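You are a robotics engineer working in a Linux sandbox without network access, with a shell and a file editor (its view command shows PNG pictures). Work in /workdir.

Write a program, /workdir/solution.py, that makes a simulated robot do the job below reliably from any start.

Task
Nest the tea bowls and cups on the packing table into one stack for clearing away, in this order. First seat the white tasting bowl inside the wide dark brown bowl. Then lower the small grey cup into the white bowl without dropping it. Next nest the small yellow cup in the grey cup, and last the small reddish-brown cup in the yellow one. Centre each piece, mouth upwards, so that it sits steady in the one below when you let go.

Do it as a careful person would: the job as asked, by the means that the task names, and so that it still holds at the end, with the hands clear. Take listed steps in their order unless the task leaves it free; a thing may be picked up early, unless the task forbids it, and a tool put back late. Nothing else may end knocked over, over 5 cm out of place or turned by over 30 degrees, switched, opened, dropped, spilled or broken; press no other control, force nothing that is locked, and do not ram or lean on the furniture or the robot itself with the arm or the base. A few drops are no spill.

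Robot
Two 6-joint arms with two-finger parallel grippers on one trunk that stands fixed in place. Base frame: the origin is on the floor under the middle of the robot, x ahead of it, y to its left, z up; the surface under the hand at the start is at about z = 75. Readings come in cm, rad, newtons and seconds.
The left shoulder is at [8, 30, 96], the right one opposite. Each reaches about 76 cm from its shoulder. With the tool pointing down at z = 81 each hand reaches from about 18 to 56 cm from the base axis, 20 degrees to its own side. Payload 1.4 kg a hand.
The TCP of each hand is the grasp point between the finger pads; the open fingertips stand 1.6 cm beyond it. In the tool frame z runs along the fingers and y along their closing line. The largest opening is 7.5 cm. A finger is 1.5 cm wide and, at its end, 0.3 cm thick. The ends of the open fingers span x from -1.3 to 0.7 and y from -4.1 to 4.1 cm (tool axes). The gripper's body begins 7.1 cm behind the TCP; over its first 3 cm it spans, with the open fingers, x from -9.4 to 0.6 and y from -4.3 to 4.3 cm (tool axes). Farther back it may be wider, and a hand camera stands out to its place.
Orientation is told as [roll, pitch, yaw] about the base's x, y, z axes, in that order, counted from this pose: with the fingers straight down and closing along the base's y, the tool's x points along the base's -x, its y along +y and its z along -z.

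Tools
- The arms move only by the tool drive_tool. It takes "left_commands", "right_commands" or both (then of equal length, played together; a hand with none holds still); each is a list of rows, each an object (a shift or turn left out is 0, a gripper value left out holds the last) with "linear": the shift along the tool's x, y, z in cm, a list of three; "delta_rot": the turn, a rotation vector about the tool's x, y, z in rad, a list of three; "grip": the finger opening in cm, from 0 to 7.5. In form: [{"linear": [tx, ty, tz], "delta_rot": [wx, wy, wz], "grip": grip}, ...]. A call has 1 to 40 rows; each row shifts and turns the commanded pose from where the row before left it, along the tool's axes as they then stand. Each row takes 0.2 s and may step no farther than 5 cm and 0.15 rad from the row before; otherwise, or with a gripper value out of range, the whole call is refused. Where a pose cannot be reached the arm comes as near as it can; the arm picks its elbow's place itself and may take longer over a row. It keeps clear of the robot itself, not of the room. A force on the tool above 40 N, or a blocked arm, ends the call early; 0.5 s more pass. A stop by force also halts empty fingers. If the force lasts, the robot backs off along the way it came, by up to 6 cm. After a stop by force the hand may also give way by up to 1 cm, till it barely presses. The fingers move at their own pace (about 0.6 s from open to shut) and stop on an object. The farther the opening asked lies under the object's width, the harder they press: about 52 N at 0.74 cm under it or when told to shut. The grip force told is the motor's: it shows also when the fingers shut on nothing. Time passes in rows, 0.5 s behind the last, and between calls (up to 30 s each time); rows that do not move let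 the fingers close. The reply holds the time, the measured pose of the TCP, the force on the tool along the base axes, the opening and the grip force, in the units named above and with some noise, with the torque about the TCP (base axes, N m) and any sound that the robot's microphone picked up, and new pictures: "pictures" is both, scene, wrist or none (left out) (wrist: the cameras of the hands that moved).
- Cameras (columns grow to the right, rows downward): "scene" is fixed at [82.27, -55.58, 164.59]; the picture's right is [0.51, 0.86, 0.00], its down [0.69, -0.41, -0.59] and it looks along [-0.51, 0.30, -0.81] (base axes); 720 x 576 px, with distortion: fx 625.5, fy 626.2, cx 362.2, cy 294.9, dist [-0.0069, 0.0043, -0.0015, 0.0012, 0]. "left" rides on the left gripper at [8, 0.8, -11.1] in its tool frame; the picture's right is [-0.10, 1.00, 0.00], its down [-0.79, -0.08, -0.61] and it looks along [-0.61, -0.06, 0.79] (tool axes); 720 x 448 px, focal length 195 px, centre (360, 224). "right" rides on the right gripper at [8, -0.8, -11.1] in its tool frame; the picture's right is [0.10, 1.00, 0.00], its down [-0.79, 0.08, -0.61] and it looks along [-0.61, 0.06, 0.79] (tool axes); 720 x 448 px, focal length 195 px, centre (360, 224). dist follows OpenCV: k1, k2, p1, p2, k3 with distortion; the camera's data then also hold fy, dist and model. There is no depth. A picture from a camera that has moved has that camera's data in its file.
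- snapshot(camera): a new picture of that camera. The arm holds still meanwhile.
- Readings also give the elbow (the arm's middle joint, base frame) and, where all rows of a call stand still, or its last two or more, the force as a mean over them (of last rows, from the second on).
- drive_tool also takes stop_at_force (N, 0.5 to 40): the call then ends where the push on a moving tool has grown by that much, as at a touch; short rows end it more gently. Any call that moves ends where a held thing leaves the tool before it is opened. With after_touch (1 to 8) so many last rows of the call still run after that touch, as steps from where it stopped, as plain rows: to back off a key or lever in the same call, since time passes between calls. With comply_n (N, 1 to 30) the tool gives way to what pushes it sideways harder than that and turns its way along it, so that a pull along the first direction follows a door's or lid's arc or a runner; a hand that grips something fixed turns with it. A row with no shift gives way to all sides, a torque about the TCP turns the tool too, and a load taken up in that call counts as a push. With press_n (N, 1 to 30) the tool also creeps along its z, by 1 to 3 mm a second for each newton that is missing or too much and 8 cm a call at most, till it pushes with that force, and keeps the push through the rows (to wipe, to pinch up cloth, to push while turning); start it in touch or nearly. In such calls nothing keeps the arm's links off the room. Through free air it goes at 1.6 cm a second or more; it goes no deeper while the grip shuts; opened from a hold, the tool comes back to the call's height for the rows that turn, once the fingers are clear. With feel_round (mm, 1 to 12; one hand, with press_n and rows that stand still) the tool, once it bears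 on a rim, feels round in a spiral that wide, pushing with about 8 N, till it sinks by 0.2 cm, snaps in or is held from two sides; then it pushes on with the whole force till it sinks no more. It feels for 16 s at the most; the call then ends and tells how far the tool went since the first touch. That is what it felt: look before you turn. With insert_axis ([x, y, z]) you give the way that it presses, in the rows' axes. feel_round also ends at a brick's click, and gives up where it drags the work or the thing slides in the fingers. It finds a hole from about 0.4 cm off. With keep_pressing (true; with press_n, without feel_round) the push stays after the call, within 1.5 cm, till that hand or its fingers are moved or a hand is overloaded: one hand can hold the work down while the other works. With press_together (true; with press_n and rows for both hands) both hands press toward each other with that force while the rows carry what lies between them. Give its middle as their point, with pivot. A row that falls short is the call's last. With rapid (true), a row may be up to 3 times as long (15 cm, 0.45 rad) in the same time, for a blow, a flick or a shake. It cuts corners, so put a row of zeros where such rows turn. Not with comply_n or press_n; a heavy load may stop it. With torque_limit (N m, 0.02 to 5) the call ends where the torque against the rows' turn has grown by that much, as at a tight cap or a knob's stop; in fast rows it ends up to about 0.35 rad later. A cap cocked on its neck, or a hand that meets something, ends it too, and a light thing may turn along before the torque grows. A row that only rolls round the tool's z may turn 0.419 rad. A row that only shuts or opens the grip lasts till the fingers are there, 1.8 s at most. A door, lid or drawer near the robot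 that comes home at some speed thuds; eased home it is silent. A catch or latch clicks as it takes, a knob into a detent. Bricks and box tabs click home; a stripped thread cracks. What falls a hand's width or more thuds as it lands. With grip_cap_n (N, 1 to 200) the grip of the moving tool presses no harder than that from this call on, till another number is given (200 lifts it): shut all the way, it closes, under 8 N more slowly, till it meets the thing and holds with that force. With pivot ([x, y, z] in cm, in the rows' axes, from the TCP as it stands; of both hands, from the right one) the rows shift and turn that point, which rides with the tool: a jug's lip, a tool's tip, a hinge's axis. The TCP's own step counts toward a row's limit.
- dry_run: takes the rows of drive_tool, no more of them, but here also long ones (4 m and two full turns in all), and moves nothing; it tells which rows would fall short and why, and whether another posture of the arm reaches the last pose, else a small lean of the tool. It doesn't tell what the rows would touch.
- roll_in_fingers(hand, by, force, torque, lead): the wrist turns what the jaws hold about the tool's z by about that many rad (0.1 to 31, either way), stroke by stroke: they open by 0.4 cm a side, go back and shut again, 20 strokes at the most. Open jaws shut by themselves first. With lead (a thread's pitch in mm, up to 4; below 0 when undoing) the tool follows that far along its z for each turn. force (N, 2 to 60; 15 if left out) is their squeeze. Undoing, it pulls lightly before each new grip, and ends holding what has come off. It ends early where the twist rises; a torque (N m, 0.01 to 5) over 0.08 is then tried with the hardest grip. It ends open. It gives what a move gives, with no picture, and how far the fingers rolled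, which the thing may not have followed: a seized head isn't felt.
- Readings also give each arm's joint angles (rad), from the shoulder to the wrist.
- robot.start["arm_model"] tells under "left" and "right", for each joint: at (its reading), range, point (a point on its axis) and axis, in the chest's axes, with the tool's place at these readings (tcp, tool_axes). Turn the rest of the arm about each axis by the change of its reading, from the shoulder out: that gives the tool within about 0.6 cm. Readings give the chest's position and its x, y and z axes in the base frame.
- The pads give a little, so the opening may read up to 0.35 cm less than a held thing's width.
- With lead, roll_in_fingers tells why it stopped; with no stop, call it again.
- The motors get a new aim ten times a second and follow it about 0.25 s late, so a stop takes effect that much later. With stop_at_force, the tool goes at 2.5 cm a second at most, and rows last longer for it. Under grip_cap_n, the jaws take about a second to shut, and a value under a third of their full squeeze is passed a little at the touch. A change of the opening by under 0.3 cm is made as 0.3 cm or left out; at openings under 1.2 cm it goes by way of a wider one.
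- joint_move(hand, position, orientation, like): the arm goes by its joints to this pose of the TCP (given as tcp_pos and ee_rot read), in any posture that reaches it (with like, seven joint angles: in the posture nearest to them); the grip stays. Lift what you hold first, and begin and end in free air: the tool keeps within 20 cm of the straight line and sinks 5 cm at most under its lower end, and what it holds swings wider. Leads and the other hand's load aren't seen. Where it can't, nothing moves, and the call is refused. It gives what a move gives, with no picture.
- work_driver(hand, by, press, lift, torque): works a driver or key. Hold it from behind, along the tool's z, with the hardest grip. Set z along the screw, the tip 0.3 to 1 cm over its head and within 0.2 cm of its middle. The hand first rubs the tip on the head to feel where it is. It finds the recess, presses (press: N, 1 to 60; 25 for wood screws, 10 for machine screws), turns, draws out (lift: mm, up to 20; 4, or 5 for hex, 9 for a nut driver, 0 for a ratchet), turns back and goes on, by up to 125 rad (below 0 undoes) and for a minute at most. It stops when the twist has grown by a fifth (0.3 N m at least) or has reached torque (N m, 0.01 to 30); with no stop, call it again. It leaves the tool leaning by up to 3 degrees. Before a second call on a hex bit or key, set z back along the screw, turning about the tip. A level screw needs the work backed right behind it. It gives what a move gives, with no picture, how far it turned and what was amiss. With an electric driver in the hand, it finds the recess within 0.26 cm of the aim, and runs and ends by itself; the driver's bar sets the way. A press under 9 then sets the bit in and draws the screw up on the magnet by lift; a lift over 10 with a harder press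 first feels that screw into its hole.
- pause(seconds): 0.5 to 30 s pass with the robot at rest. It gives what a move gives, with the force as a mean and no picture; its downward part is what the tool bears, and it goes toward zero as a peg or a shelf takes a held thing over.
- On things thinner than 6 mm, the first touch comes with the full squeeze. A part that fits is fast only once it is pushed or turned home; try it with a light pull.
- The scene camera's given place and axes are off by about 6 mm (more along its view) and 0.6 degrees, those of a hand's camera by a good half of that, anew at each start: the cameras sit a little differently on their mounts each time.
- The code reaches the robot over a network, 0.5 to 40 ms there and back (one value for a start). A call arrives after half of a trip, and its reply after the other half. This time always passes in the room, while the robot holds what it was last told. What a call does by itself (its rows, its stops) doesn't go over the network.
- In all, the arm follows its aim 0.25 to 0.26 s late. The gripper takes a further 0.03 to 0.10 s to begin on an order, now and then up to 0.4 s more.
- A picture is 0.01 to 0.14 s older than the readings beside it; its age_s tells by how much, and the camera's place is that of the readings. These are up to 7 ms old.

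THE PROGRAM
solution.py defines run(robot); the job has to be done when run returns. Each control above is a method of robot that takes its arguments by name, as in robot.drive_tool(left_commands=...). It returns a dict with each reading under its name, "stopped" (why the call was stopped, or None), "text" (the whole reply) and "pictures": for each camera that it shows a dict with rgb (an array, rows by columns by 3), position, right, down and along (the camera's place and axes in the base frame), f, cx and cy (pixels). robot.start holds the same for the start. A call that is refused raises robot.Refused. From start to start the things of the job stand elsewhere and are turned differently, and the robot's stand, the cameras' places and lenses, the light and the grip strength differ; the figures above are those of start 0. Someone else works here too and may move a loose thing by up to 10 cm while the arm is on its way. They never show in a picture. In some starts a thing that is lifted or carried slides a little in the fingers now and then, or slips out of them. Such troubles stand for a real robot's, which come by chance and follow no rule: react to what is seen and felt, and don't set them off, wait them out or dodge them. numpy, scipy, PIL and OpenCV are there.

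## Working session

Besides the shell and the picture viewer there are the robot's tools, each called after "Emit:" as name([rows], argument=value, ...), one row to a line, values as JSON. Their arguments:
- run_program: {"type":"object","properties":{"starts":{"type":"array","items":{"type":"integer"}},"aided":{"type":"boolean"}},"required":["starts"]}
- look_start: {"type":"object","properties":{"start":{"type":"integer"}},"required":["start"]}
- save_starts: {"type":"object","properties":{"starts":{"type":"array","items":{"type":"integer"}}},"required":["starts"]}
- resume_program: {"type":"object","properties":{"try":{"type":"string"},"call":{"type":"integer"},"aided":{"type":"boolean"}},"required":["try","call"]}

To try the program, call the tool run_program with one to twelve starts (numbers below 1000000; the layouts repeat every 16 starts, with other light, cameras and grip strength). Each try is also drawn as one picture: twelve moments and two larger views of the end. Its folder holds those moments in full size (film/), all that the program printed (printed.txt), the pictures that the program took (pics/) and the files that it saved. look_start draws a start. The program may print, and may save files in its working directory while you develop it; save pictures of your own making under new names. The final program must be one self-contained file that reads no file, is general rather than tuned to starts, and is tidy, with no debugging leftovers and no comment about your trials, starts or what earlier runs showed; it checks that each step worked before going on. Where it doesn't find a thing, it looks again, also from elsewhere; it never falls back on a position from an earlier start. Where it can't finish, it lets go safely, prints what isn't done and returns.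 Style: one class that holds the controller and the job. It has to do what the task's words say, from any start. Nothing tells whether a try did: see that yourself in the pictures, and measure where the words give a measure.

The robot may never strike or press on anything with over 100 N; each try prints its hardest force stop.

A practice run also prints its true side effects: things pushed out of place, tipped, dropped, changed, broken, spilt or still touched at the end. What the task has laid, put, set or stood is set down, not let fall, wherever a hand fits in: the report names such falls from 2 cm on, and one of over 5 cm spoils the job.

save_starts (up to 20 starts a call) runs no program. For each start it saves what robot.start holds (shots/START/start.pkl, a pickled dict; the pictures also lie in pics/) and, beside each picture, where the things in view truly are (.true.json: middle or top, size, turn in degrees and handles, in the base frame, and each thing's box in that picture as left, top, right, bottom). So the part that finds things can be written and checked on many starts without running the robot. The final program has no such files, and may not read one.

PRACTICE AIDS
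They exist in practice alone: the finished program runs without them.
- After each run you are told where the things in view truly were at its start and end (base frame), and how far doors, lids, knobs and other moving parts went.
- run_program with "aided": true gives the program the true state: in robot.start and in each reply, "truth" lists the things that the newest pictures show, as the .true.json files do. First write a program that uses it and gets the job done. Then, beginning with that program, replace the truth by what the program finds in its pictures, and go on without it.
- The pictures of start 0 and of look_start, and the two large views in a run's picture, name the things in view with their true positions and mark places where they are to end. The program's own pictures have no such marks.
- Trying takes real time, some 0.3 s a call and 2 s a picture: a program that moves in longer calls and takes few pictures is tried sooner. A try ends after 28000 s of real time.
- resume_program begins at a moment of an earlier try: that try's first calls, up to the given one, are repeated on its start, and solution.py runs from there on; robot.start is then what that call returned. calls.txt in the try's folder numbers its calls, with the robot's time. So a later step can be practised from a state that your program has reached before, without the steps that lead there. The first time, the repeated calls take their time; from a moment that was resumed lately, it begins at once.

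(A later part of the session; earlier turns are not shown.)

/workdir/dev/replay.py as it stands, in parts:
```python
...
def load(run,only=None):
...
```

Emit:
run_program(starts=[200004,210008,220011,230012,240014,250000,260001,270002,280003,290005,300006,310007], aided=false)

```text
start 200004: the program ran to its end; ended at 211 s after 103 calls; force stops 0; side effects: none; picture: runs/034_start200004/film.png
truly, at the start (base frame, cm): tasting bowl middle [38.2, -14.4, 77.3], turned 26.0 degrees; slop bowl middle [39.0, -38.8, 78.1], turned -3.0 degrees; tea cup middle [58.8, -25.6, 76.7], turned 90.0 degrees; tea cup middle [39.7, -55.8, 76.7], turned 152.0 degrees; tea cup middle [55.5, -49.5, 76.7], turned -55.0 degrees; display turntable plug middle [37.0, 44.0, 85.0], turned 90.0 degrees; display turntable cord middle [40.6, 39.7, 76.6]; turntable plate middle [53.5, 32.0, 79.0], turned to -0.0 degrees (shut 0.0, open 360.0); display turntable middle [54.8, 32.0, 76.7], turned 90.0 degrees; teapot lid middle [52.5, -22.0, 81.0], turned 122.0 degrees; tea jar middle [56.7, -36.3, 78.3], turned 90.0 degrees; tea cloth middle [41.9, 6.3, 75.1], its own corners [[48.0, -5.9, 75.1], [51.4, 15.6, 75.1], [36.4, 18.2, 75.1], [33.0, -3.2, 75.2]], 100% lying open; teapot middle [51.9, -22.7, 77.8], turned 52.0 degrees; kettle base plug middle [37.0, 66.0, 85.0], turned 90.0 degrees; rubber stamp middle [42.0, -70.0, 78.9], turned 90.0 degrees; cork stopper middle [64.1, -38.3, 81.6], turned 90.0 degrees
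truly, at the end (base frame, cm): tasting bowl middle [38.8, -38.6, 77.9], turned -17.0 degrees; slop bowl middle [39.0, -38.8, 78.1], turned -3.0 degrees; tea cup middle [38.8, -38.7, 77.8], turned 69.0 degrees; tea cup middle [38.8, -38.7, 79.8], turned 175.0 degrees; tea cup middle [38.8, -38.7, 81.9], turned -49.0 degrees; display turntable plug middle [37.0, 44.0, 85.0], turned 90.0 degrees; teapot lid middle [52.5, -22.0, 81.0], turned 122.0 degrees; teapot middle [51.9, -22.7, 77.8], turned 51.0 degrees; tea jar middle [56.7, -36.3, 78.3], turned 90.0 degrees; turntable plate middle [53.5, 32.0, 79.0], turned to -0.0 degrees (shut 0.0, open 360.0); display turntable middle [54.8, 32.0, 76.7], turned 90.0 degrees; cork stopper middle [64.1, -38.3, 81.6], turned 90.0 degrees; teapot lid middle [60.2, -16.0, 81.2], turned 162.0 degrees; teapot middle [59.2, -16.0, 77.9], turned 2.0 degrees; tea caddy middle [64.1, -38.3, 78.2], turned 90.0 degrees; tea cloth middle [41.9, 6.3, 75.1], its own corners [[48.0, -5.9, 75.1], [51.4, 15.6, 75.1], [36.4, 18.2, 75.1], [33.0, -3.2, 75.2]], 100% lying open
truly, parts that move: turntable plate turns from 0 (shut) to 360 (open) degrees: -0 at the start, -0 to -0 on the way, -0 at the end; ink pad lid turns from 0 (shut) to 180 (open) degrees: 180 at the start, 180 to 180 on the way, 180 at the end; dial turns from 0 (shut) to 355 (open) degrees: 0 at the start, 0 to 0 on the way, 0 at the end
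The white bowl is 0.4 cm off centre, +0.1 cm above its seat and tilted by 0 degrees.
The grey cup is 0.1 cm off centre, -0.2 cm above its seat and tilted by 1 degrees.
The yellow cup is 0.0 cm off centre, +0.1 cm above its seat and tilted by 2 degrees.
The reddish-brown cup is 0.2 cm off centre, +0.2 cm above its seat and tilted by 1 degrees.
The stack is complete.

start 210008: the program ran to its end; ended at 203 s after 99 calls; force stops 0; side effects: none; picture: runs/034_start210008/film.png
truly, at the start (base frame, cm): tasting bowl middle [43.4, -6.6, 77.3], turned 170.0 degrees; slop bowl middle [47.7, -37.1, 78.1], turned -87.0 degrees; tea cup middle [63.8, -20.6, 76.7], turned 90.0 degrees; tea cup middle [43.8, -50.5, 76.7], turned -140.0 degrees; tea cup middle [61.3, -44.9, 76.7], turned -176.0 degrees; display turntable plug middle [42.0, 49.0, 85.0], turned 90.0 degrees; display turntable cord middle [45.6, 44.7, 76.6]; rubber stamp middle [47.0, -65.0, 78.9], turned 90.0 degrees; tea cloth middle [46.9, 11.3, 75.1], its own corners [[53.0, -0.9, 75.1], [56.4, 20.6, 75.1], [41.4, 23.2, 75.1], [38.0, 1.8, 75.2]], 100% lying open; turntable plate middle [58.5, 37.0, 79.0], turned to -0.0 degrees (shut 0.0, open 360.0); display turntable middle [59.8, 37.0, 76.7], turned 90.0 degrees; tea jar middle [61.7, -31.3, 78.3], turned 90.0 degrees; old order slip middle [61.0, -57.5, 75.0], its own corners [[64.6, -64.6, 75.0], [66.4, -51.7, 75.0], [57.4, -50.4, 75.0], [55.6, -63.3, 75.0]], 100% lying open; ink pad lid middle [45.1, -77.0, 75.3], turned to 180.0 degrees (shut 0.0, open 180.0); teapot lid middle [57.5, -17.0, 81.0], turned 122.0 degrees; turntable key middle [68.0, 37.0, 77.5], slid to -0.0 (shut 0.0, open 0.2)
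truly, at the end (base frame, cm): tasting bowl middle [47.5, -37.0, 77.9], turned 127.0 degrees; slop bowl middle [47.7, -37.1, 78.1], turned -87.0 degrees; tea cup middle [47.3, -37.0, 77.8], turned 72.0 degrees; tea cup middle [47.3, -37.0, 79.8], turned -120.0 degrees; tea cup middle [47.3, -37.0, 81.9], turned -170.0 degrees; display turntable plug middle [42.0, 49.0, 85.0], turned 90.0 degrees; display turntable cord middle [45.6, 44.7, 76.6]; teapot lid middle [57.5, -17.0, 81.0], turned 122.0 degrees; tea jar middle [61.7, -31.3, 78.3], turned 90.0 degrees; teapot middle [56.9, -17.7, 77.8], turned 51.0 degrees; tea cloth middle [46.9, 11.3, 75.1], its own corners [[53.0, -0.9, 75.1], [56.4, 20.6, 75.1], [41.4, 23.2, 75.1], [38.0, 1.8, 75.2]], 100% lying open; turntable plate middle [58.5, 37.0, 79.0], turned to -0.0 degrees (shut 0.0, open 360.0); display turntable middle [59.8, 37.0, 76.7], turned 90.0 degrees; cork stopper middle [69.1, -33.3, 81.6], turned 90.0 degrees; tea caddy middle [69.1, -33.3, 78.2], turned 90.0 degrees; rubber stamp middle [47.0, -65.0, 78.9], turned 90.0 degrees
truly, parts that move: turntable plate turns from 0 (shut) to 360 (open) degrees: -0 at the start, -0 to -0 on the way, -0 at the end; ink pad lid turns from 0 (shut) to 180 (open) degrees: 180 at the start, 180 to 180 on the way, 180 at the end; turntable key slides from 0 (shut) to 2 (open) mm: -0 at the start, -0 to -0 on the way, -0 at the end; dial turns from 0 (shut) to 355 (open) degrees: 0 at the start, 0 to 0 on the way, 0 at the end
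The white bowl is 0.3 cm off centre, -0.1 cm above its seat and tilted by 0 degrees.
The grey cup is 0.2 cm off centre, -0.0 cm above its seat and tilted by 2 degrees.
The yellow cup is 0.0 cm off centre, +0.0 cm above its seat and tilted by 4 degrees.
The reddish-brown cup is 0.3 cm off centre, +0.2 cm above its seat and tilted by 5 degrees.
The stack is complete.

start 220011: the program ran to its end; ended at 203 s after 101 calls; force stops 0; side effects: none; picture: runs/034_start220011/film.png
truly, at the start (base frame, cm): tasting bowl middle [38.0, -7.1, 77.3], turned 113.0 degrees; slop bowl middle [40.1, -38.3, 78.1], turned 75.0 degrees; tea cup middle [58.8, -20.6, 76.7], turned 90.0 degrees; tea cup middle [46.4, -55.3, 76.7], turned -58.0 degrees; tea cup middle [55.2, -40.8, 76.7], turned -157.0 degrees; display turntable plug middle [37.0, 49.0, 85.0], turned 90.0 degrees; display turntable cord middle [40.6, 44.7, 76.6]; turntable plate middle [53.5, 37.0, 79.0], turned to -0.0 degrees (shut 0.0, open 360.0); tea cloth middle [41.9, 11.3, 75.1], its own corners [[48.0, -0.9, 75.1], [51.4, 20.6, 75.1], [36.4, 23.2, 75.1], [33.0, 1.8, 75.2]], 100% lying open; display turntable middle [54.8, 37.0, 76.7], turned 90.0 degrees; tea jar middle [56.7, -31.3, 78.3], turned 90.0 degrees; teapot lid middle [52.5, -17.0, 81.0], turned 122.0 degrees; rubber stamp middle [42.0, -65.0, 78.9], turned 90.0 degrees; teapot middle [51.9, -17.7, 77.8], turned 52.0 degrees; cork stopper middle [64.1, -33.3, 81.6], turned 90.0 degrees; tea caddy middle [64.1, -33.3, 78.2], turned 90.0 degrees
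truly, at the end (base frame, cm): tasting bowl middle [45.1, -34.3, 77.9], turned 69.0 degrees; slop bowl middle [45.4, -34.2, 78.1], turned 78.0 degrees; tea cup middle [45.1, -34.3, 77.8], turned 75.0 degrees; tea cup middle [45.1, -34.3, 79.8], turned -31.0 degrees; tea cup middle [45.1, -34.2, 81.7], turned -150.0 degrees; display turntable plug middle [37.0, 49.0, 85.0], turned 90.0 degrees; teapot lid middle [52.5, -17.0, 81.0], turned 122.0 degrees; display turntable cord middle [40.6, 44.7, 76.6]; tea jar middle [56.7, -31.3, 78.3], turned 90.0 degrees; teapot middle [51.9, -17.7, 77.8], turned 52.0 degrees; turntable plate middle [53.5, 37.0, 79.0], turned to -0.0 degrees (shut 0.0, open 360.0); tea cloth middle [41.9, 11.3, 75.1], its own corners [[48.0, -0.9, 75.1], [51.4, 20.6, 75.1], [36.4, 23.2, 75.1], [33.0, 1.8, 75.2]], 100% lying open; cork stopper middle [64.1, -33.3, 81.6], turned 90.0 degrees; display turntable middle [54.8, 37.0, 76.7], turned 90.0 degrees; tea caddy middle [64.1, -33.3, 78.2], turned 90.0 degrees; clay teapot lid middle [66.9, -26.3, 80.7], turned 90.0 degrees
truly, parts that move: turntable plate turns from 0 (shut) to 360 (open) degrees: -0 at the start, -0 to -0 on the way, -0 at the end; ink pad lid turns from 0 (shut) to 180 (open) degrees: 180 at the start, 180 to 180 on the way, 180 at the end; dial turns from 0 (shut) to 355 (open) degrees: 0 at the start, 0 to 0 on the way, 0 at the end
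The white bowl is 0.1 cm off centre, -0.1 cm above its seat and tilted by 1 degrees.
The grey cup is 0.1 cm off centre, -0.1 cm above its seat and tilted by 1 degrees.
The yellow cup is 0.1 cm off centre, -0.0 cm above its seat and tilted by 2 degrees.
The reddish-brown cup is 0.3 cm off centre, +0.2 cm above its seat and tilted by 2 degrees.
The stack is complete.

start 230012: the program ran to its end; ended at 212 s after 106 calls; force stops 0; side effects: none; picture: runs/034_start230012/film.png
truly, at the start (base frame, cm): tasting bowl middle [39.2, -13.9, 77.3], turned 95.0 degrees; slop bowl middle [38.6, -42.5, 78.1], turned 159.0 degrees; tea cup middle [58.8, -25.6, 76.7], turned 90.0 degrees; tea cup middle [40.1, -56.4, 76.7], turned -2.0 degrees; tea cup middle [55.9, -48.1, 76.7], turned 68.0 degrees; display turntable plug middle [37.0, 44.0, 85.0], turned 90.0 degrees; display turntable cord middle [40.6, 39.8, 76.6]; turntable plate middle [53.5, 32.0, 79.0], turned to -0.0 degrees (shut 0.0, open 360.0); display turntable middle [54.8, 32.0, 76.7], turned 90.0 degrees; teapot lid middle [52.5, -22.0, 81.0], turned 122.0 degrees; teapot middle [51.9, -22.7, 77.8], turned 52.0 degrees; tea jar middle [56.7, -36.3, 78.3], turned 90.0 degrees; tea cloth middle [41.9, 6.4, 75.1], its own corners [[48.0, -5.8, 75.1], [51.4, 15.6, 75.1], [36.4, 18.2, 75.1], [33.0, -3.2, 75.2]], 100% lying open; kettle base plug middle [37.0, 66.0, 85.0], turned 90.0 degrees; cork stopper middle [64.1, -38.3, 81.6], turned 90.0 degrees; teapot lid middle [60.2, -15.9, 81.2], turned 162.0 degrees
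truly, at the end (base frame, cm): tasting bowl middle [38.5, -42.4, 77.9], turned 44.0 degrees; slop bowl middle [38.6, -42.5, 78.1], turned 159.0 degrees; tea cup middle [38.5, -42.4, 77.8], turned 78.0 degrees; tea cup middle [38.5, -42.4, 79.8], turned 21.0 degrees; tea cup middle [38.5, -42.4, 81.8], turned 67.0 degrees; display turntable plug middle [37.0, 44.0, 85.0], turned 90.0 degrees; teapot lid middle [52.5, -22.0, 81.0], turned 122.0 degrees; teapot middle [51.9, -22.7, 77.8], turned 51.0 degrees; tea jar middle [56.7, -36.3, 78.3], turned 90.0 degrees; turntable plate middle [53.5, 32.0, 79.0], turned to -0.0 degrees (shut 0.0, open 360.0); display turntable middle [54.8, 32.0, 76.7], turned 90.0 degrees; cork stopper middle [64.1, -38.3, 81.6], turned 90.0 degrees; teapot lid middle [60.2, -15.9, 81.2], turned 162.0 degrees; teapot middle [59.2, -16.0, 77.9], turned 3.0 degrees; tea caddy middle [64.1, -38.3, 78.2], turned 90.0 degrees; tea cloth middle [41.9, 6.4, 75.1], its own corners [[48.0, -5.8, 75.1], [51.4, 15.6, 75.1], [36.4, 18.2, 75.1], [33.0, -3.2, 75.2]], 100% lying open
truly, parts that move: turntable plate turns from 0 (shut) to 360 (open) degrees: -0 at the start, -0 to -0 on the way, -0 at the end; ink pad lid turns from 0 (shut) to 180 (open) degrees: 180 at the start, 180 to 180 on the way, 180 at the end; dial turns from 0 (shut) to 355 (open) degrees: 0 at the start, 0 to 0 on the way, 0 at the end
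The white bowl is 0.4 cm off centre, -0.0 cm above its seat and tilted by 0 degrees.
The grey cup is 0.2 cm off centre, -0.2 cm above its seat and tilted by 2 degrees.
The yellow cup is 0.0 cm off centre, +0.0 cm above its seat and tilted by 2 degrees.
The reddish-brown cup is 0.2 cm off centre, +0.2 cm above its seat and tilted by 1 degrees.
The stack is complete.

start 240014: the program ran to its end; ended at 206 s after 104 calls; force stops 0; side effects: none; picture: runs/034_start240014/film.png
truly, at the start (base frame, cm): tasting bowl middle [38.6, -24.3, 77.3], turned -96.0 degrees; slop bowl middle [44.2, -41.3, 78.1], turned -3.0 degrees; tea cup middle [58.8, -20.6, 76.7], turned 90.0 degrees; tea cup middle [38.3, -54.3, 76.7], turned -83.0 degrees; tea cup middle [56.6, -43.7, 76.7], turned 12.0 degrees; display turntable plug middle [37.0, 49.0, 85.0], turned 90.0 degrees; display turntable cord middle [40.6, 44.7, 76.6]; turntable plate middle [53.5, 37.0, 79.0], turned to -0.0 degrees (shut 0.0, open 360.0); tea cloth middle [41.9, 11.3, 75.1], its own corners [[48.0, -0.9, 75.1], [51.4, 20.6, 75.1], [36.4, 23.2, 75.1], [33.0, 1.8, 75.2]], 100% lying open; display turntable middle [54.8, 37.0, 76.7], turned 90.0 degrees; tea jar middle [56.7, -31.3, 78.3], turned 90.0 degrees; teapot lid middle [52.5, -17.0, 81.0], turned 122.0 degrees; teapot middle [51.9, -17.7, 77.8], turned 52.0 degrees; rubber stamp middle [42.0, -65.0, 78.9], turned 90.0 degrees; cork stopper middle [64.1, -33.3, 81.6], turned 90.0 degrees; tea caddy middle [64.1, -33.3, 78.2], turned 90.0 degrees
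truly, at the end (base frame, cm): tasting bowl middle [44.3, -41.4, 77.9], turned -123.0 degrees; slop bowl middle [44.2, -41.3, 78.1], turned -3.0 degrees; tea cup middle [44.3, -41.4, 77.8], turned 65.0 degrees; tea cup middle [44.3, -41.4, 79.8], turned -62.0 degrees; tea cup middle [44.3, -41.4, 81.8], turned 11.0 degrees; display turntable plug middle [37.0, 49.0, 85.0], turned 90.0 degrees; teapot lid middle [52.5, -17.0, 81.0], turned 122.0 degrees; display turntable cord middle [40.6, 44.7, 76.6]; tea jar middle [56.7, -31.3, 78.3], turned 90.0 degrees; teapot middle [51.9, -17.7, 77.8], turned 52.0 degrees; turntable plate middle [53.5, 37.0, 79.0], turned to -0.0 degrees (shut 0.0, open 360.0); tea cloth middle [41.9, 11.3, 75.1], its own corners [[48.0, -0.9, 75.1], [51.4, 20.6, 75.1], [36.4, 23.2, 75.1], [33.0, 1.8, 75.2]], 100% lying open; cork stopper middle [64.1, -33.3, 81.6], turned 90.0 degrees; display turntable middle [54.8, 37.0, 76.7], turned 90.0 degrees; tea caddy middle [64.1, -33.3, 78.2], turned 90.0 degrees; clay teapot lid middle [66.9, -26.3, 80.7], turned 90.0 degrees
truly, parts that move: turntable plate turns from 0 (shut) to 360 (open) degrees: -0 at the start, -0 to -0 on the way, -0 at the end; ink pad lid turns from 0 (shut) to 180 (open) degrees: 180 at the start, 180 to 180 on the way, 180 at the end; dial turns from 0 (shut) to 355 (open) degrees: 0 at the start, 0 to 0 on the way, 0 at the end
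The white bowl is 0.1 cm off centre, +0.1 cm above its seat and tilted by 0 degrees.
The grey cup is 0.1 cm off centre, -0.2 cm above its seat and tilted by 0 degrees.
The yellow cup is 0.0 cm off centre, +0.0 cm above its seat and tilted by 1 degrees.
The reddish-brown cup is 0.2 cm off centre, +0.2 cm above its seat and tilted by 2 degrees.
The stack is complete.

start 250000: the program ran to its end; ended at 218 s after 114 calls; force stops 0; side effects: none; picture: runs/034_start250000/film.png
truly, at the start (base frame, cm): tasting bowl middle [38.2, -11.9, 77.3], turned 15.0 degrees; slop bowl middle [42.4, -41.3, 78.1], turned -4.0 degrees; tea cup middle [58.8, -20.6, 76.7], turned 90.0 degrees; tea cup middle [45.8, -53.9, 76.7], turned -80.0 degrees; tea cup middle [55.1, -41.9, 76.7], turned -103.0 degrees; display turntable plug middle [37.0, 49.0, 85.0], turned 90.0 degrees; display turntable cord middle [40.6, 44.7, 76.6]; turntable plate middle [53.5, 37.0, 79.0], turned to -0.0 degrees (shut 0.0, open 360.0); tea cloth middle [41.9, 11.3, 75.1], its own corners [[48.0, -0.9, 75.1], [51.4, 20.6, 75.1], [36.4, 23.2, 75.1], [33.0, 1.8, 75.2]], 100% lying open; display turntable middle [54.8, 37.0, 76.7], turned 90.0 degrees; rubber stamp middle [42.0, -65.0, 78.9], turned 90.0 degrees; tea jar middle [56.7, -31.3, 78.3], turned 90.0 degrees; teapot lid middle [52.5, -17.0, 81.0], turned 122.0 degrees; teapot middle [51.9, -17.7, 77.8], turned 52.0 degrees; old order slip middle [56.0, -57.5, 75.0], its own corners [[59.6, -64.6, 75.0], [61.4, -51.7, 75.0], [52.4, -50.4, 75.0], [50.6, -63.3, 75.0]], 100% lying open; cork stopper middle [64.1, -33.3, 81.6], turned 90.0 degrees
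truly, at the end (base frame, cm): tasting bowl middle [42.5, -41.3, 77.9], turned -23.0 degrees; slop bowl middle [42.4, -41.3, 78.1], turned -4.0 degrees; tea cup middle [42.4, -41.1, 77.8], turned 63.0 degrees; tea cup middle [42.4, -41.2, 79.8], turned -67.0 degrees; tea cup middle [42.3, -41.1, 81.8], turned -107.0 degrees; display turntable plug middle [37.0, 49.0, 85.0], turned 90.0 degrees; teapot lid middle [52.5, -17.0, 81.0], turned 122.0 degrees; display turntable cord middle [40.6, 44.7, 76.6]; tea jar middle [56.7, -31.3, 78.3], turned 90.0 degrees; teapot middle [51.9, -17.7, 77.8], turned 51.0 degrees; turntable plate middle [53.5, 37.0, 79.0], turned to -0.0 degrees (shut 0.0, open 360.0); tea cloth middle [41.9, 11.3, 75.1], its own corners [[48.0, -0.9, 75.1], [51.4, 20.6, 75.1], [36.4, 23.2, 75.1], [33.0, 1.8, 75.2]], 100% lying open; cork stopper middle [64.1, -33.3, 81.6], turned 90.0 degrees; display turntable middle [54.8, 37.0, 76.7], turned 90.0 degrees; tea caddy middle [64.1, -33.3, 78.2], turned 90.0 degrees; clay teapot lid middle [66.9, -26.3, 80.7], turned 90.0 degrees
truly, parts that move: turntable plate turns from 0 (shut) to 360 (open) degrees: -0 at the start, -0 to -0 on the way, -0 at the end; ink pad lid turns from 0 (shut) to 180 (open) degrees: 180 at the start, 180 to 180 on the way, 180 at the end; dial turns from 0 (shut) to 355 (open) degrees: 0 at the start, 0 to 0 on the way, 0 at the end
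The white bowl is 0.1 cm off centre, -0.1 cm above its seat and tilted by 0 degrees.
The grey cup is 0.2 cm off centre, -0.1 cm above its seat and tilted by 1 degrees.
The yellow cup is 0.1 cm off centre, +0.0 cm above its seat and tilted by 3 degrees.
The reddish-brown cup is 0.1 cm off centre, +0.2 cm above its seat and tilted by 1 degrees.
The stack is complete.

start 260001: the program ran to its end; ended at 201 s after 104 calls; force stops 0; side effects: none; picture: runs/034_start260001/film.png
truly, at the start (base frame, cm): tasting bowl middle [38.4, -18.1, 77.3], turned -172.0 degrees; slop bowl middle [41.3, -37.4, 78.1], turned -178.0 degrees; tea cup middle [58.8, -20.6, 76.7], turned 90.0 degrees; tea cup middle [42.6, -50.4, 76.7], turned -175.0 degrees; tea cup middle [55.8, -46.8, 76.7], turned -178.0 degrees; display turntable plug middle [37.0, 49.0, 85.0], turned 90.0 degrees; display turntable cord middle [40.6, 44.7, 76.6]; turntable plate middle [53.5, 37.0, 79.0], turned to -0.0 degrees (shut 0.0, open 360.0); tea cloth middle [41.9, 11.3, 75.1], its own corners [[48.0, -0.9, 75.1], [51.4, 20.6, 75.1], [36.4, 23.2, 75.1], [33.0, 1.8, 75.2]], 100% lying open; display turntable middle [54.8, 37.0, 76.7], turned 90.0 degrees; rubber stamp middle [42.0, -65.0, 78.9], turned 90.0 degrees; tea jar middle [56.7, -31.3, 78.3], turned 90.0 degrees; turntable key middle [63.0, 37.0, 77.5], slid to -0.0 (shut 0.0, open 0.2); teapot lid middle [52.5, -17.0, 81.0], turned 122.0 degrees; old order slip middle [56.0, -57.5, 75.0], its own corners [[59.6, -64.6, 75.0], [61.4, -51.7, 75.0], [52.4, -50.4, 75.0], [50.6, -63.3, 75.0]], 100% lying open; teapot middle [51.9, -17.7, 77.8], turned 52.0 degrees
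truly, at the end (base frame, cm): tasting bowl middle [41.4, -37.3, 77.9], turned 154.0 degrees; slop bowl middle [41.3, -37.4, 78.1], turned -178.0 degrees; tea cup middle [41.3, -37.2, 77.8], turned 67.0 degrees; tea cup middle [41.4, -37.2, 79.8], turned -157.0 degrees; tea cup middle [41.3, -37.2, 81.9], turned -171.0 degrees; display turntable plug middle [37.0, 49.0, 85.0], turned 90.0 degrees; teapot lid middle [52.5, -17.0, 81.0], turned 122.0 degrees; display turntable cord middle [40.6, 44.7, 76.6]; tea jar middle [56.7, -31.3, 78.3], turned 90.0 degrees; teapot middle [51.9, -17.7, 77.8], turned 52.0 degrees; turntable plate middle [53.5, 37.0, 79.0], turned to -0.0 degrees (shut 0.0, open 360.0); tea cloth middle [41.9, 11.3, 75.1], its own corners [[48.0, -0.9, 75.1], [51.4, 20.6, 75.1], [36.4, 23.2, 75.1], [33.0, 1.8, 75.2]], 100% lying open; cork stopper middle [64.1, -33.3, 81.6], turned 90.0 degrees; display turntable middle [54.8, 37.0, 76.7], turned 90.0 degrees; tea caddy middle [64.1, -33.3, 78.2], turned 90.0 degrees; clay teapot lid middle [66.9, -26.3, 80.7], turned 90.0 degrees
truly, parts that move: turntable plate turns from 0 (shut) to 360 (open) degrees: -0 at the start, -0 to -0 on the way, -0 at the end; turntable key slides from 0 (shut) to 2 (open) mm: -0 at the start, -0 to -0 on the way, -0 at the end; ink pad lid turns from 0 (shut) to 180 (open) degrees: 180 at the start, 180 to 180 on the way, 180 at the end; dial turns from 0 (shut) to 355 (open) degrees: 0 at the start, 0 to 0 on the way, 0 at the end
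The white bowl is 0.1 cm off centre, -0.1 cm above its seat and tilted by 0 degrees.
The grey cup is 0.1 cm off centre, -0.0 cm above its seat and tilted by 2 degrees.
The yellow cup is 0.0 cm off centre, +0.1 cm above its seat and tilted by 3 degrees.
The reddish-brown cup is 0.2 cm off centre, +0.1 cm above its seat and tilted by 1 degrees.
The stack is complete.

start 270002: the program ran to its end; ended at 208 s after 102 calls; force stops 0; side effects: none; picture: runs/034_start270002/film.png
truly, at the start (base frame, cm): tasting bowl middle [39.0, -15.0, 77.3], turned 90.0 degrees; slop bowl middle [40.0, -36.0, 78.1], turned -156.0 degrees; tea cup middle [58.8, -20.6, 76.7], turned 90.0 degrees; tea cup middle [38.4, -52.8, 76.7], turned 106.0 degrees; tea cup middle [57.1, -46.3, 76.7], turned 29.0 degrees; display turntable plug middle [37.0, 49.0, 85.0], turned 90.0 degrees; display turntable cord middle [40.6, 44.7, 76.6]; turntable plate middle [53.5, 37.0, 79.0], turned to -0.0 degrees (shut 0.0, open 360.0); tea cloth middle [41.9, 11.3, 75.1], its own corners [[48.0, -0.9, 75.1], [51.4, 20.6, 75.1], [36.4, 23.2, 75.1], [33.0, 1.8, 75.2]], 100% lying open; display turntable middle [54.8, 37.0, 76.7], turned 90.0 degrees; tea jar middle [56.7, -31.3, 78.3], turned 90.0 degrees; rubber stamp middle [42.0, -65.0, 78.9], turned 90.0 degrees; teapot lid middle [52.5, -17.0, 81.0], turned 122.0 degrees; cork stopper middle [64.1, -33.3, 81.6], turned 90.0 degrees; teapot middle [51.9, -17.7, 77.8], turned 52.0 degrees; old order slip middle [56.0, -57.5, 75.0], its own corners [[59.6, -64.6, 75.0], [61.4, -51.7, 75.0], [52.4, -50.4, 75.0], [50.6, -63.3, 75.0]], 100% lying open
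truly, at the end (base frame, cm): tasting bowl middle [40.0, -36.2, 77.9], turned 56.0 degrees; slop bowl middle [40.0, -36.0, 78.1], turned -156.0 degrees; tea cup middle [40.0, -36.3, 77.8], turned 68.0 degrees; tea cup middle [40.0, -36.3, 79.7], turned 128.0 degrees; tea cup middle [40.0, -36.4, 81.6], turned 36.0 degrees; display turntable plug middle [37.0, 49.0, 85.0], turned 90.0 degrees; teapot lid middle [52.5, -17.0, 81.0], turned 122.0 degrees; display turntable cord middle [40.6, 44.7, 76.6]; tea jar middle [56.7, -31.3, 78.3], turned 90.0 degrees; teapot middle [51.9, -17.7, 77.8], turned 51.0 degrees; turntable plate middle [53.5, 37.0, 79.0], turned to -0.0 degrees (shut 0.0, open 360.0); tea cloth middle [41.9, 11.3, 75.1], its own corners [[48.0, -0.9, 75.1], [51.4, 20.6, 75.1], [36.4, 23.2, 75.1], [33.0, 1.8, 75.2]], 100% lying open; cork stopper middle [64.1, -33.3, 81.6], turned 90.0 degrees; display turntable middle [54.8, 37.0, 76.7], turned 90.0 degrees; tea caddy middle [64.1, -33.3, 78.2], turned 90.0 degrees; clay teapot lid middle [66.9, -26.3, 80.7], turned 90.0 degrees
truly, parts that move: turntable plate turns from 0 (shut) to 360 (open) degrees: -0 at the start, -0 to -0 on the way, -0 at the end; ink pad lid turns from 0 (shut) to 180 (open) degrees: 180 at the start, 180 to 180 on the way, 180 at the end; dial turns from 0 (shut) to 355 (open) degrees: 0 at the start, 0 to 0 on the way, 0 at the end
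The white bowl is 0.1 cm off centre, -0.0 cm above its seat and tilted by 0 degrees.
The grey cup is 0.2 cm off centre, -0.1 cm above its seat and tilted by 2 degrees.
The yellow cup is 0.1 cm off centre, -0.0 cm above its seat and tilted by 1 degrees.
The reddish-brown cup is 0.1 cm off centre, +0.1 cm above its seat and tilted by 2 degrees.
The stack is complete.

start 280003: the program ran to its end; ended at 205 s after 99 calls; force stops 0; side effects: none; picture: runs/034_start280003/film.png
truly, at the start (base frame, cm): tasting bowl middle [39.0, -15.0, 77.3], turned 90.0 degrees; slop bowl middle [39.0, -39.3, 78.1], turned 172.0 degrees; tea cup middle [58.8, -20.6, 76.7], turned 90.0 degrees; tea cup middle [39.3, -55.1, 76.7], turned -149.0 degrees; tea cup middle [54.5, -42.5, 76.7], turned 85.0 degrees; display turntable plug middle [37.0, 49.0, 85.0], turned 90.0 degrees; display turntable cord middle [40.6, 44.8, 76.6]; turntable plate middle [53.5, 37.0, 79.0], turned to -0.0 degrees (shut 0.0, open 360.0); tea cloth middle [41.9, 11.4, 75.1], its own corners [[48.0, -0.8, 75.1], [51.4, 20.6, 75.1], [36.4, 23.2, 75.1], [33.0, 1.8, 75.2]], 100% lying open; display turntable middle [54.8, 37.0, 76.7], turned 90.0 degrees; teapot lid middle [52.5, -17.0, 81.0], turned 122.0 degrees; teapot middle [51.9, -17.7, 77.8], turned 52.0 degrees; tea jar middle [56.7, -31.3, 78.3], turned 90.0 degrees; turntable key middle [63.0, 37.0, 77.5], slid to -0.0 (shut 0.0, open 0.2); cork stopper middle [64.1, -33.3, 81.6], turned 90.0 degrees; worn gift box lid middle [60.7, 5.3, 82.0], turned 92.0 degrees
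truly, at the end (base frame, cm): tasting bowl middle [38.9, -39.2, 77.9], turned 49.0 degrees; slop bowl middle [39.0, -39.3, 78.1], turned 172.0 degrees; tea cup middle [38.9, -39.0, 77.8], turned 54.0 degrees; tea cup middle [39.0, -39.0, 79.7], turned -126.0 degrees; tea cup middle [38.9, -39.0, 81.6], turned 84.0 degrees; display turntable plug middle [37.0, 49.0, 85.0], turned 90.0 degrees; teapot lid middle [52.5, -17.0, 81.0], turned 122.0 degrees; tea jar middle [56.7, -31.3, 78.3], turned 90.0 degrees; teapot middle [51.9, -17.7, 77.8], turned 52.0 degrees; display turntable cord middle [40.6, 44.8, 76.6]; cork stopper middle [64.1, -33.3, 81.6], turned 90.0 degrees; turntable plate middle [53.5, 37.0, 79.0], turned to -0.0 degrees (shut 0.0, open 360.0); tea cloth middle [41.9, 11.4, 75.1], its own corners [[48.0, -0.8, 75.1], [51.4, 20.6, 75.1], [36.4, 23.2, 75.1], [33.0, 1.8, 75.2]], 100% lying open; tea caddy middle [64.1, -33.3, 78.2], turned 90.0 degrees; display turntable middle [54.8, 37.0, 76.7], turned 90.0 degrees; clay teapot lid middle [66.9, -26.2, 80.7], turned 90.0 degrees
truly, parts that move: turntable plate turns from 0 (shut) to 360 (open) degrees: -0 at the start, -0 to -0 on the way, -0 at the end; turntable key slides from 0 (shut) to 2 (open) mm: -0 at the start, -0 to -0 on the way, -0 at the end; ink pad lid turns from 0 (shut) to 180 (open) degrees: 180 at the start, 180 to 180 on the way, 180 at the end; dial turns from 0 (shut) to 355 (open) degrees: 0 at the start, 0 to 0 on the way, 0 at the end
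The white bowl is 0.2 cm off centre, -0.1 cm above its seat and tilted by 0 degrees.
The grey cup is 0.1 cm off centre, -0.1 cm above its seat and tilted by 1 degrees.
The yellow cup is 0.1 cm off centre, -0.1 cm above its seat and tilted by 3 degrees.
The reddish-brown cup is 0.1 cm off centre, +0.0 cm above its seat and tilted by 1 degrees.
The stack is complete.

start 290005: the program ran to its end; ended at 211 s after 107 calls; force stops 0; side effects: none; picture: runs/034_start290005/film.png
truly, at the start (base frame, cm): tasting bowl middle [38.0, -17.4, 77.3], turned 177.0 degrees; slop bowl middle [40.1, -34.2, 78.1], turned -178.0 degrees; tea cup middle [58.8, -20.6, 76.7], turned 90.0 degrees; tea cup middle [40.4, -51.3, 76.7], turned -65.0 degrees; tea cup middle [52.7, -45.7, 76.7], turned -159.0 degrees; display turntable plug middle [37.0, 49.0, 85.0], turned 90.0 degrees; display turntable cord middle [40.6, 44.8, 76.6]; turntable plate middle [53.5, 37.0, 79.0], turned to -0.0 degrees (shut 0.0, open 360.0); tea cloth middle [41.9, 11.4, 75.1], its own corners [[48.0, -0.8, 75.1], [51.4, 20.6, 75.1], [36.4, 23.2, 75.1], [33.0, 1.8, 75.2]], 100% lying open; display turntable middle [54.8, 37.0, 76.7], turned 90.0 degrees; teapot lid middle [52.5, -17.0, 81.0], turned 122.0 degrees; teapot middle [51.9, -17.7, 77.8], turned 52.0 degrees; tea jar middle [56.7, -31.3, 78.3], turned 90.0 degrees; turntable key middle [63.0, 37.0, 77.5], slid to -0.0 (shut 0.0, open 0.2); cork stopper middle [64.1, -33.3, 81.6], turned 90.0 degrees; worn gift box lid middle [60.7, 5.3, 82.0], turned 92.0 degrees
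truly, at the end (base frame, cm): tasting bowl middle [40.1, -34.4, 77.9], turned 149.0 degrees; slop bowl middle [40.1, -34.2, 78.1], turned -178.0 degrees; tea cup middle [40.1, -34.6, 77.8], turned 76.0 degrees; tea cup middle [40.1, -34.5, 79.7], turned -43.0 degrees; tea cup middle [40.0, -34.6, 81.8], turned -148.0 degrees; display turntable plug middle [37.0, 49.0, 85.0], turned 90.0 degrees; teapot lid middle [52.4, -17.0, 81.0], turned 121.0 degrees; display turntable cord middle [40.6, 44.8, 76.6]; tea jar middle [56.7, -31.3, 78.3], turned 90.0 degrees; teapot middle [51.9, -17.7, 77.8], turned 51.0 degrees; turntable plate middle [53.5, 37.0, 79.0], turned to -0.0 degrees (shut 0.0, open 360.0); tea cloth middle [41.9, 11.4, 75.1], its own corners [[48.0, -0.8, 75.1], [51.4, 20.6, 75.1], [36.4, 23.2, 75.1], [33.0, 1.8, 75.2]], 100% lying open; display turntable middle [54.8, 37.0, 76.7], turned 90.0 degrees; cork stopper middle [64.1, -33.3, 81.6], turned 90.0 degrees; tea caddy middle [64.1, -33.3, 78.2], turned 90.0 degrees; clay teapot lid middle [66.9, -26.2, 80.7], turned 90.0 degrees
truly, parts that move: turntable plate turns from 0 (shut) to 360 (open) degrees: -0 at the start, -0 to -0 on the way, -0 at the end; turntable key slides from 0 (shut) to 2 (open) mm: -0 at the start, -0 to -0 on the way, -0 at the end; ink pad lid turns from 0 (shut) to 180 (open) degrees: 180 at the start, 180 to 180 on the way, 180 at the end
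The white bowl is 0.2 cm off centre, +0.1 cm above its seat and tilted by 0 degrees.
The grey cup is 0.3 cm off centre, -0.2 cm above its seat and tilted by 2 degrees.
The yellow cup is 0.1 cm off centre, +0.1 cm above its seat and tilted by 3 degrees.
The reddish-brown cup is 0.2 cm off centre, +0.1 cm above its seat and tilted by 1 degrees.
The stack is complete.

start 300006: the program ran to its end; ended at 212 s after 102 calls; force stops 0; side effects: none; picture: runs/034_start300006/film.png
truly, at the start (base frame, cm): tasting bowl middle [38.0, -14.4, 77.3], turned 76.0 degrees; slop bowl middle [38.9, -40.9, 78.1], turned 85.0 degrees; tea cup middle [58.8, -20.6, 76.7], turned 90.0 degrees; tea cup middle [44.3, -54.7, 76.7], turned 107.0 degrees; tea cup middle [56.4, -43.7, 76.7], turned -139.0 degrees; display turntable plug middle [37.0, 49.0, 85.0], turned 90.0 degrees; display turntable cord middle [40.6, 44.7, 76.6]; turntable plate middle [53.5, 37.0, 79.0], turned to -0.0 degrees (shut 0.0, open 360.0); tea cloth middle [41.9, 11.3, 75.1], its own corners [[48.0, -0.9, 75.1], [51.4, 20.6, 75.1], [36.4, 23.2, 75.1], [33.0, 1.8, 75.2]], 100% lying open; display turntable middle [54.8, 37.0, 76.7], turned 90.0 degrees; teapot lid middle [52.5, -17.0, 81.0], turned 122.0 degrees; tea jar middle [56.7, -31.3, 78.3], turned 90.0 degrees; teapot middle [51.9, -17.7, 77.8], turned 52.0 degrees; cork stopper middle [64.1, -33.3, 81.6], turned 90.0 degrees; rubber stamp middle [42.0, -65.0, 78.9], turned 90.0 degrees; tea caddy middle [64.1, -33.3, 78.2], turned 90.0 degrees
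truly, at the end (base frame, cm): tasting bowl middle [39.0, -40.9, 77.9], turned 31.0 degrees; slop bowl middle [38.9, -40.9, 78.1], turned 84.0 degrees; tea cup middle [38.9, -40.8, 77.8], turned 54.0 degrees; tea cup middle [38.9, -40.8, 79.8], turned 125.0 degrees; tea cup middle [38.8, -40.7, 81.8], turned -143.0 degrees; display turntable plug middle [37.0, 49.0, 85.0], turned 90.0 degrees; teapot lid middle [52.5, -17.0, 81.0], turned 122.0 degrees; display turntable cord middle [40.6, 44.7, 76.6]; tea jar middle [56.7, -31.3, 78.3], turned 90.0 degrees; teapot middle [51.9, -17.7, 77.8], turned 52.0 degrees; turntable plate middle [53.5, 37.0, 79.0], turned to -0.0 degrees (shut 0.0, open 360.0); tea cloth middle [41.9, 11.3, 75.1], its own corners [[48.0, -0.9, 75.1], [51.4, 20.6, 75.1], [36.4, 23.2, 75.1], [33.0, 1.8, 75.2]], 100% lying open; cork stopper middle [64.1, -33.3, 81.6], turned 90.0 degrees; display turntable middle [54.8, 37.0, 76.7], turned 90.0 degrees; tea caddy middle [64.1, -33.3, 78.2], turned 90.0 degrees; clay teapot lid middle [66.9, -26.3, 80.7], turned 90.0 degrees
truly, parts that move: turntable plate turns from 0 (shut) to 360 (open) degrees: -0 at the start, -0 to -0 on the way, -0 at the end; ink pad lid turns from 0 (shut) to 180 (open) degrees: 180 at the start, 180 to 180 on the way, 180 at the end; dial turns from 0 (shut) to 355 (open) degrees: 0 at the start, 0 to 0 on the way, 0 at the end
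The white bowl is 0.1 cm off centre, +0.1 cm above its seat and tilted by 0 degrees.
The grey cup is 0.1 cm off centre, -0.1 cm above its seat and tilted by 1 degrees.
The yellow cup is 0.0 cm off centre, +0.1 cm above its seat and tilted by 3 degrees.
The reddish-brown cup is 0.3 cm off centre, +0.1 cm above its seat and tilted by 1 degrees.
The stack is complete.

start 310007: the program ran to its end; ended at 216 s after 104 calls; force stops 0; side effects: none; picture: runs/034_start310007/film.png
truly, at the start (base frame, cm): tasting bowl middle [38.9, -9.4, 77.3], turned -84.0 degrees; slop bowl middle [39.3, -37.2, 78.1], turned 45.0 degrees; tea cup middle [58.8, -20.6, 76.7], turned 90.0 degrees; tea cup middle [46.0, -54.1, 76.7], turned -169.0 degrees; tea cup middle [57.0, -43.7, 76.7], turned -100.0 degrees; display turntable plug middle [37.0, 49.0, 85.0], turned 90.0 degrees; display turntable cord middle [40.6, 44.8, 76.6]; turntable plate middle [53.5, 37.0, 79.0], turned to -0.0 degrees (shut 0.0, open 360.0); display turntable middle [54.8, 37.0, 76.7], turned 90.0 degrees; tea cloth middle [41.9, 11.4, 75.1], its own corners [[48.0, -0.8, 75.1], [51.4, 20.6, 75.1], [36.4, 23.2, 75.1], [33.0, 1.8, 75.2]], 100% lying open; turntable key middle [63.0, 37.0, 77.5], slid to -0.0 (shut 0.0, open 0.2); teapot lid middle [52.5, -17.0, 81.0], turned 122.0 degrees; kettle base plug middle [37.0, 71.0, 85.0], turned 90.0 degrees; teapot middle [51.9, -17.7, 77.8], turned 52.0 degrees; tea jar middle [56.7, -31.3, 78.3], turned 90.0 degrees; rubber stamp middle [42.0, -65.0, 78.9], turned 90.0 degrees
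truly, at the end (base frame, cm): tasting bowl middle [39.1, -36.9, 77.9], turned -127.0 degrees; slop bowl middle [39.3, -37.2, 78.1], turned 45.0 degrees; tea cup middle [39.2, -36.7, 77.8], turned 61.0 degrees; tea cup middle [39.2, -36.7, 79.7], turned -150.0 degrees; tea cup middle [39.2, -36.8, 81.7], turned -99.0 degrees; display turntable plug middle [37.0, 49.0, 85.0], turned 90.0 degrees; display turntable cord middle [40.6, 44.8, 76.6]; teapot lid middle [52.5, -17.0, 81.0], turned 122.0 degrees; tea jar middle [56.7, -31.3, 78.3], turned 90.0 degrees; turntable plate middle [53.5, 37.0, 79.0], turned to -0.0 degrees (shut 0.0, open 360.0); teapot middle [51.9, -17.7, 77.8], turned 52.0 degrees; display turntable middle [54.8, 37.0, 76.7], turned 90.0 degrees; cork stopper middle [64.1, -33.3, 81.6], turned 90.0 degrees; tea cloth middle [41.9, 11.4, 75.1], its own corners [[48.0, -0.8, 75.1], [51.4, 20.6, 75.1], [36.4, 23.2, 75.1], [33.0, 1.8, 75.2]], 100% lying open; tea caddy middle [64.1, -33.3, 78.2], turned 90.0 degrees; clay teapot lid middle [66.9, -26.2, 80.7], turned 90.0 degrees
truly, parts that move: turntable plate turns from 0 (shut) to 360 (open) degrees: -0 at the start, -0 to -0 on the way, -0 at the end; turntable key slides from 0 (shut) to 2 (open) mm: -0 at the start, -0 to -0 on the way, -0 at the end; ink pad lid turns from 0 (shut) to 180 (open) degrees: 180 at the start, 180 to 180 on the way, 180 at the end; dial turns from 0 (shut) to 355 (open) degrees: 0 at the start, 0 to 0 on the way, 0 at the end
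The white bowl is 0.4 cm off centre, -0.1 cm above its seat and tilted by 0 degrees.
The grey cup is 0.2 cm off centre, -0.1 cm above its seat and tilted by 2 degrees.
The yellow cup is 0.0 cm off centre, +0.0 cm above its seat and tilted by 3 degrees.
The reddish-brown cup is 0.2 cm off centre, +0.2 cm above its seat and tilted by 1 degrees.
The stack is complete.
```

View /workdir/runs/034_start220011/film.png

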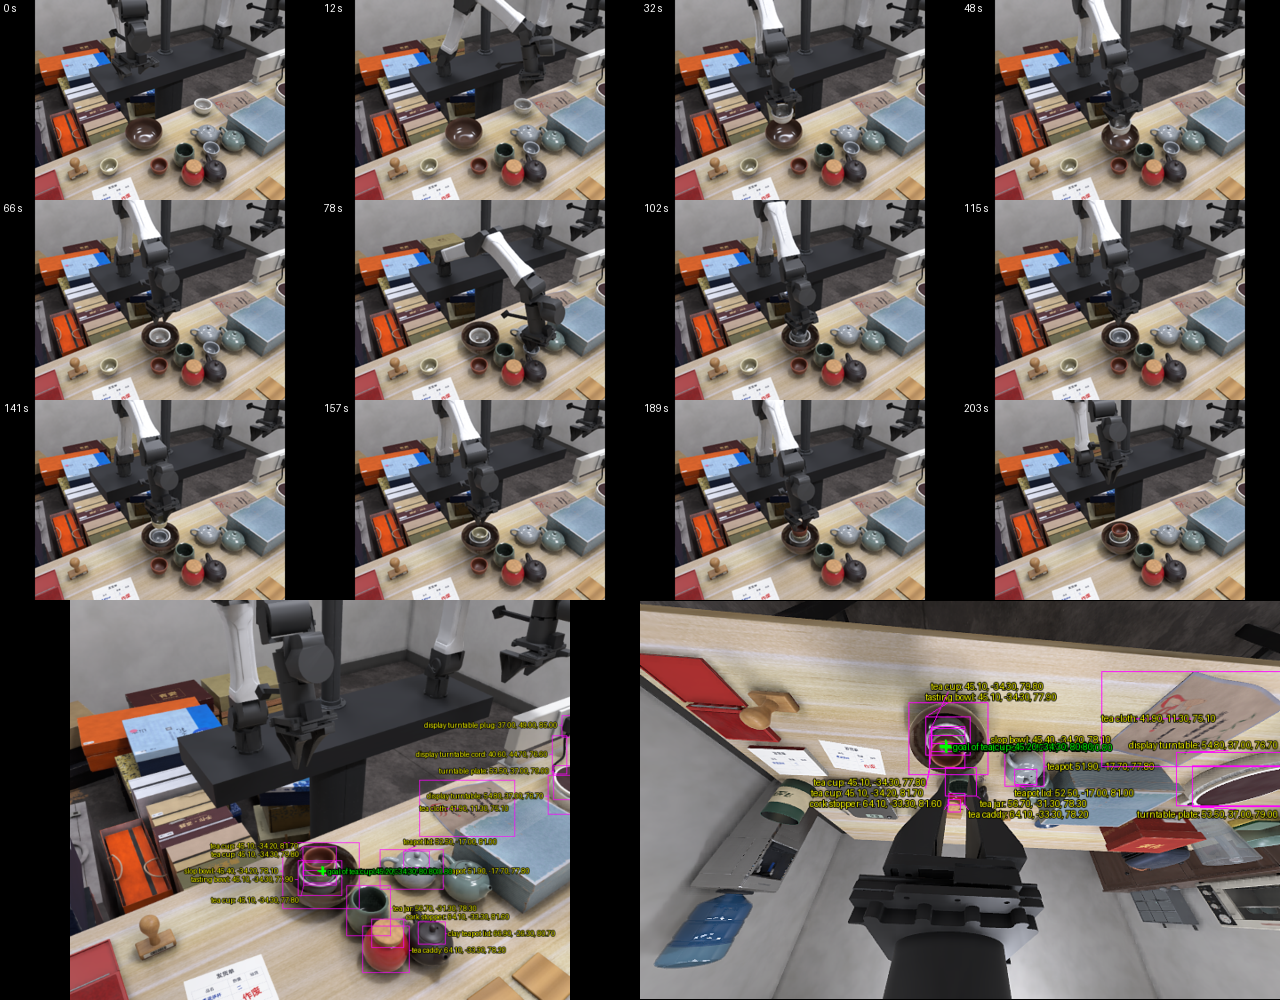

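```bash
cd /workdir; ls runs/034_start220011/film runs/034_start220011/pics | tr '\n' ' '; head -40 runs/034_start220011/calls.txt | tr '\n' ';'
```

```text
runs/034_start220011/film: 00_0s.png 01_12s.png 02_32s.png 03_48s.png 04_66s.png 05_78s.png 06_102s.png 07_115s.png 08_141s.png 09_157s.png 10_189s.png 11_203s.png  runs/034_start220011/pics: 000_left.json 000_left.png 000_right.json 000_right.png 000_scene.json 000_scene.png 003_right.json 003_right.png 005_right.json 005_right.png 008_right.json 008_right.png 010_right.json 010_right.png 018_right.json 018_right.png 020_right.json 020_right.png 024_right.json 024_right.png 026_right.json 026_right.png 029_right.json 029_right.png 031_right.json 031_right.png 045_right.json 045_right.png 048_right.json 048_right.png 050_right.json 050_right.png 058_right.json 058_right.png 060_right.json 060_right.png 063_right.json 063_right.png 075_right.json 075_right.png 077_right.json 077_right.png 080_right.json 080_right.png 088_right.json 088_right.png 090_right.json 090_right.png 101_right.json 101_right.png 103_right.json 103_right.png 106_right.json 106_right.png 112_right.json 112_right.png 114_right.json 114_right.png 126_right.json 126_right.png 1 7.0 s drive_tool;2 7.0 s snapshot;3 10.4 s drive_tool;4 10.4 s snapshot;5 12.2 s drive_tool;6 12.2 s snapshot;7 15.8 s drive_tool;8 15.8 s snapshot;9 18.3 s drive_tool;10 23.9 s drive_tool;11 27.2 s drive_tool;12 32.4 s drive_tool;13 32.4 s snapshot;14 35.7 s drive_tool;15 35.8 s snapshot;16 38.9 s drive_tool;17 40.5 s drive_tool;18 40.5 s snapshot;19 43.9 s drive_tool;20 43.9 s snapshot;21 47.8 s drive_tool;22 47.9 s snapshot;23 50.7 s drive_tool;24 50.7 s snapshot;25 54.5 s drive_tool;26 55.5 s drive_tool;27 56.4 s drive_tool;28 57.4 s drive_tool;29 58.3 s drive_tool;30 59.2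 s drive_tool;31 60.4 s drive_tool;32 61.5 s drive_tool;33 64.5 s drive_tool;34 66.0 s drive_tool;35 66.0 s snapshot;36 71.9 s drive_tool;37 72.0 s snapshot;38 75.3 s drive_tool;39 75.3 s snapshot;40 77.9 s drive_tool;
```

```bash
cd /workdir; python3 - <<'E'
import cv2,json,numpy as np
d='runs/034_start220011/pics/'
ims=[]
for k in('018','020','024','026'):
    im=cv2.imread(d+k+'_right.png'); p=json.load(open(d+k+'_right.json'))['position']; cv2.putText(im,f'{k} cam {p}',(10,430),0,.7,(0,0,255),2); ims.append(im)
cv2.imwrite('tmp/s.png',np.vstack([np.hstack(ims[:2]),np.hstack(ims[2:])]))
E
```

```text
(no output)
```

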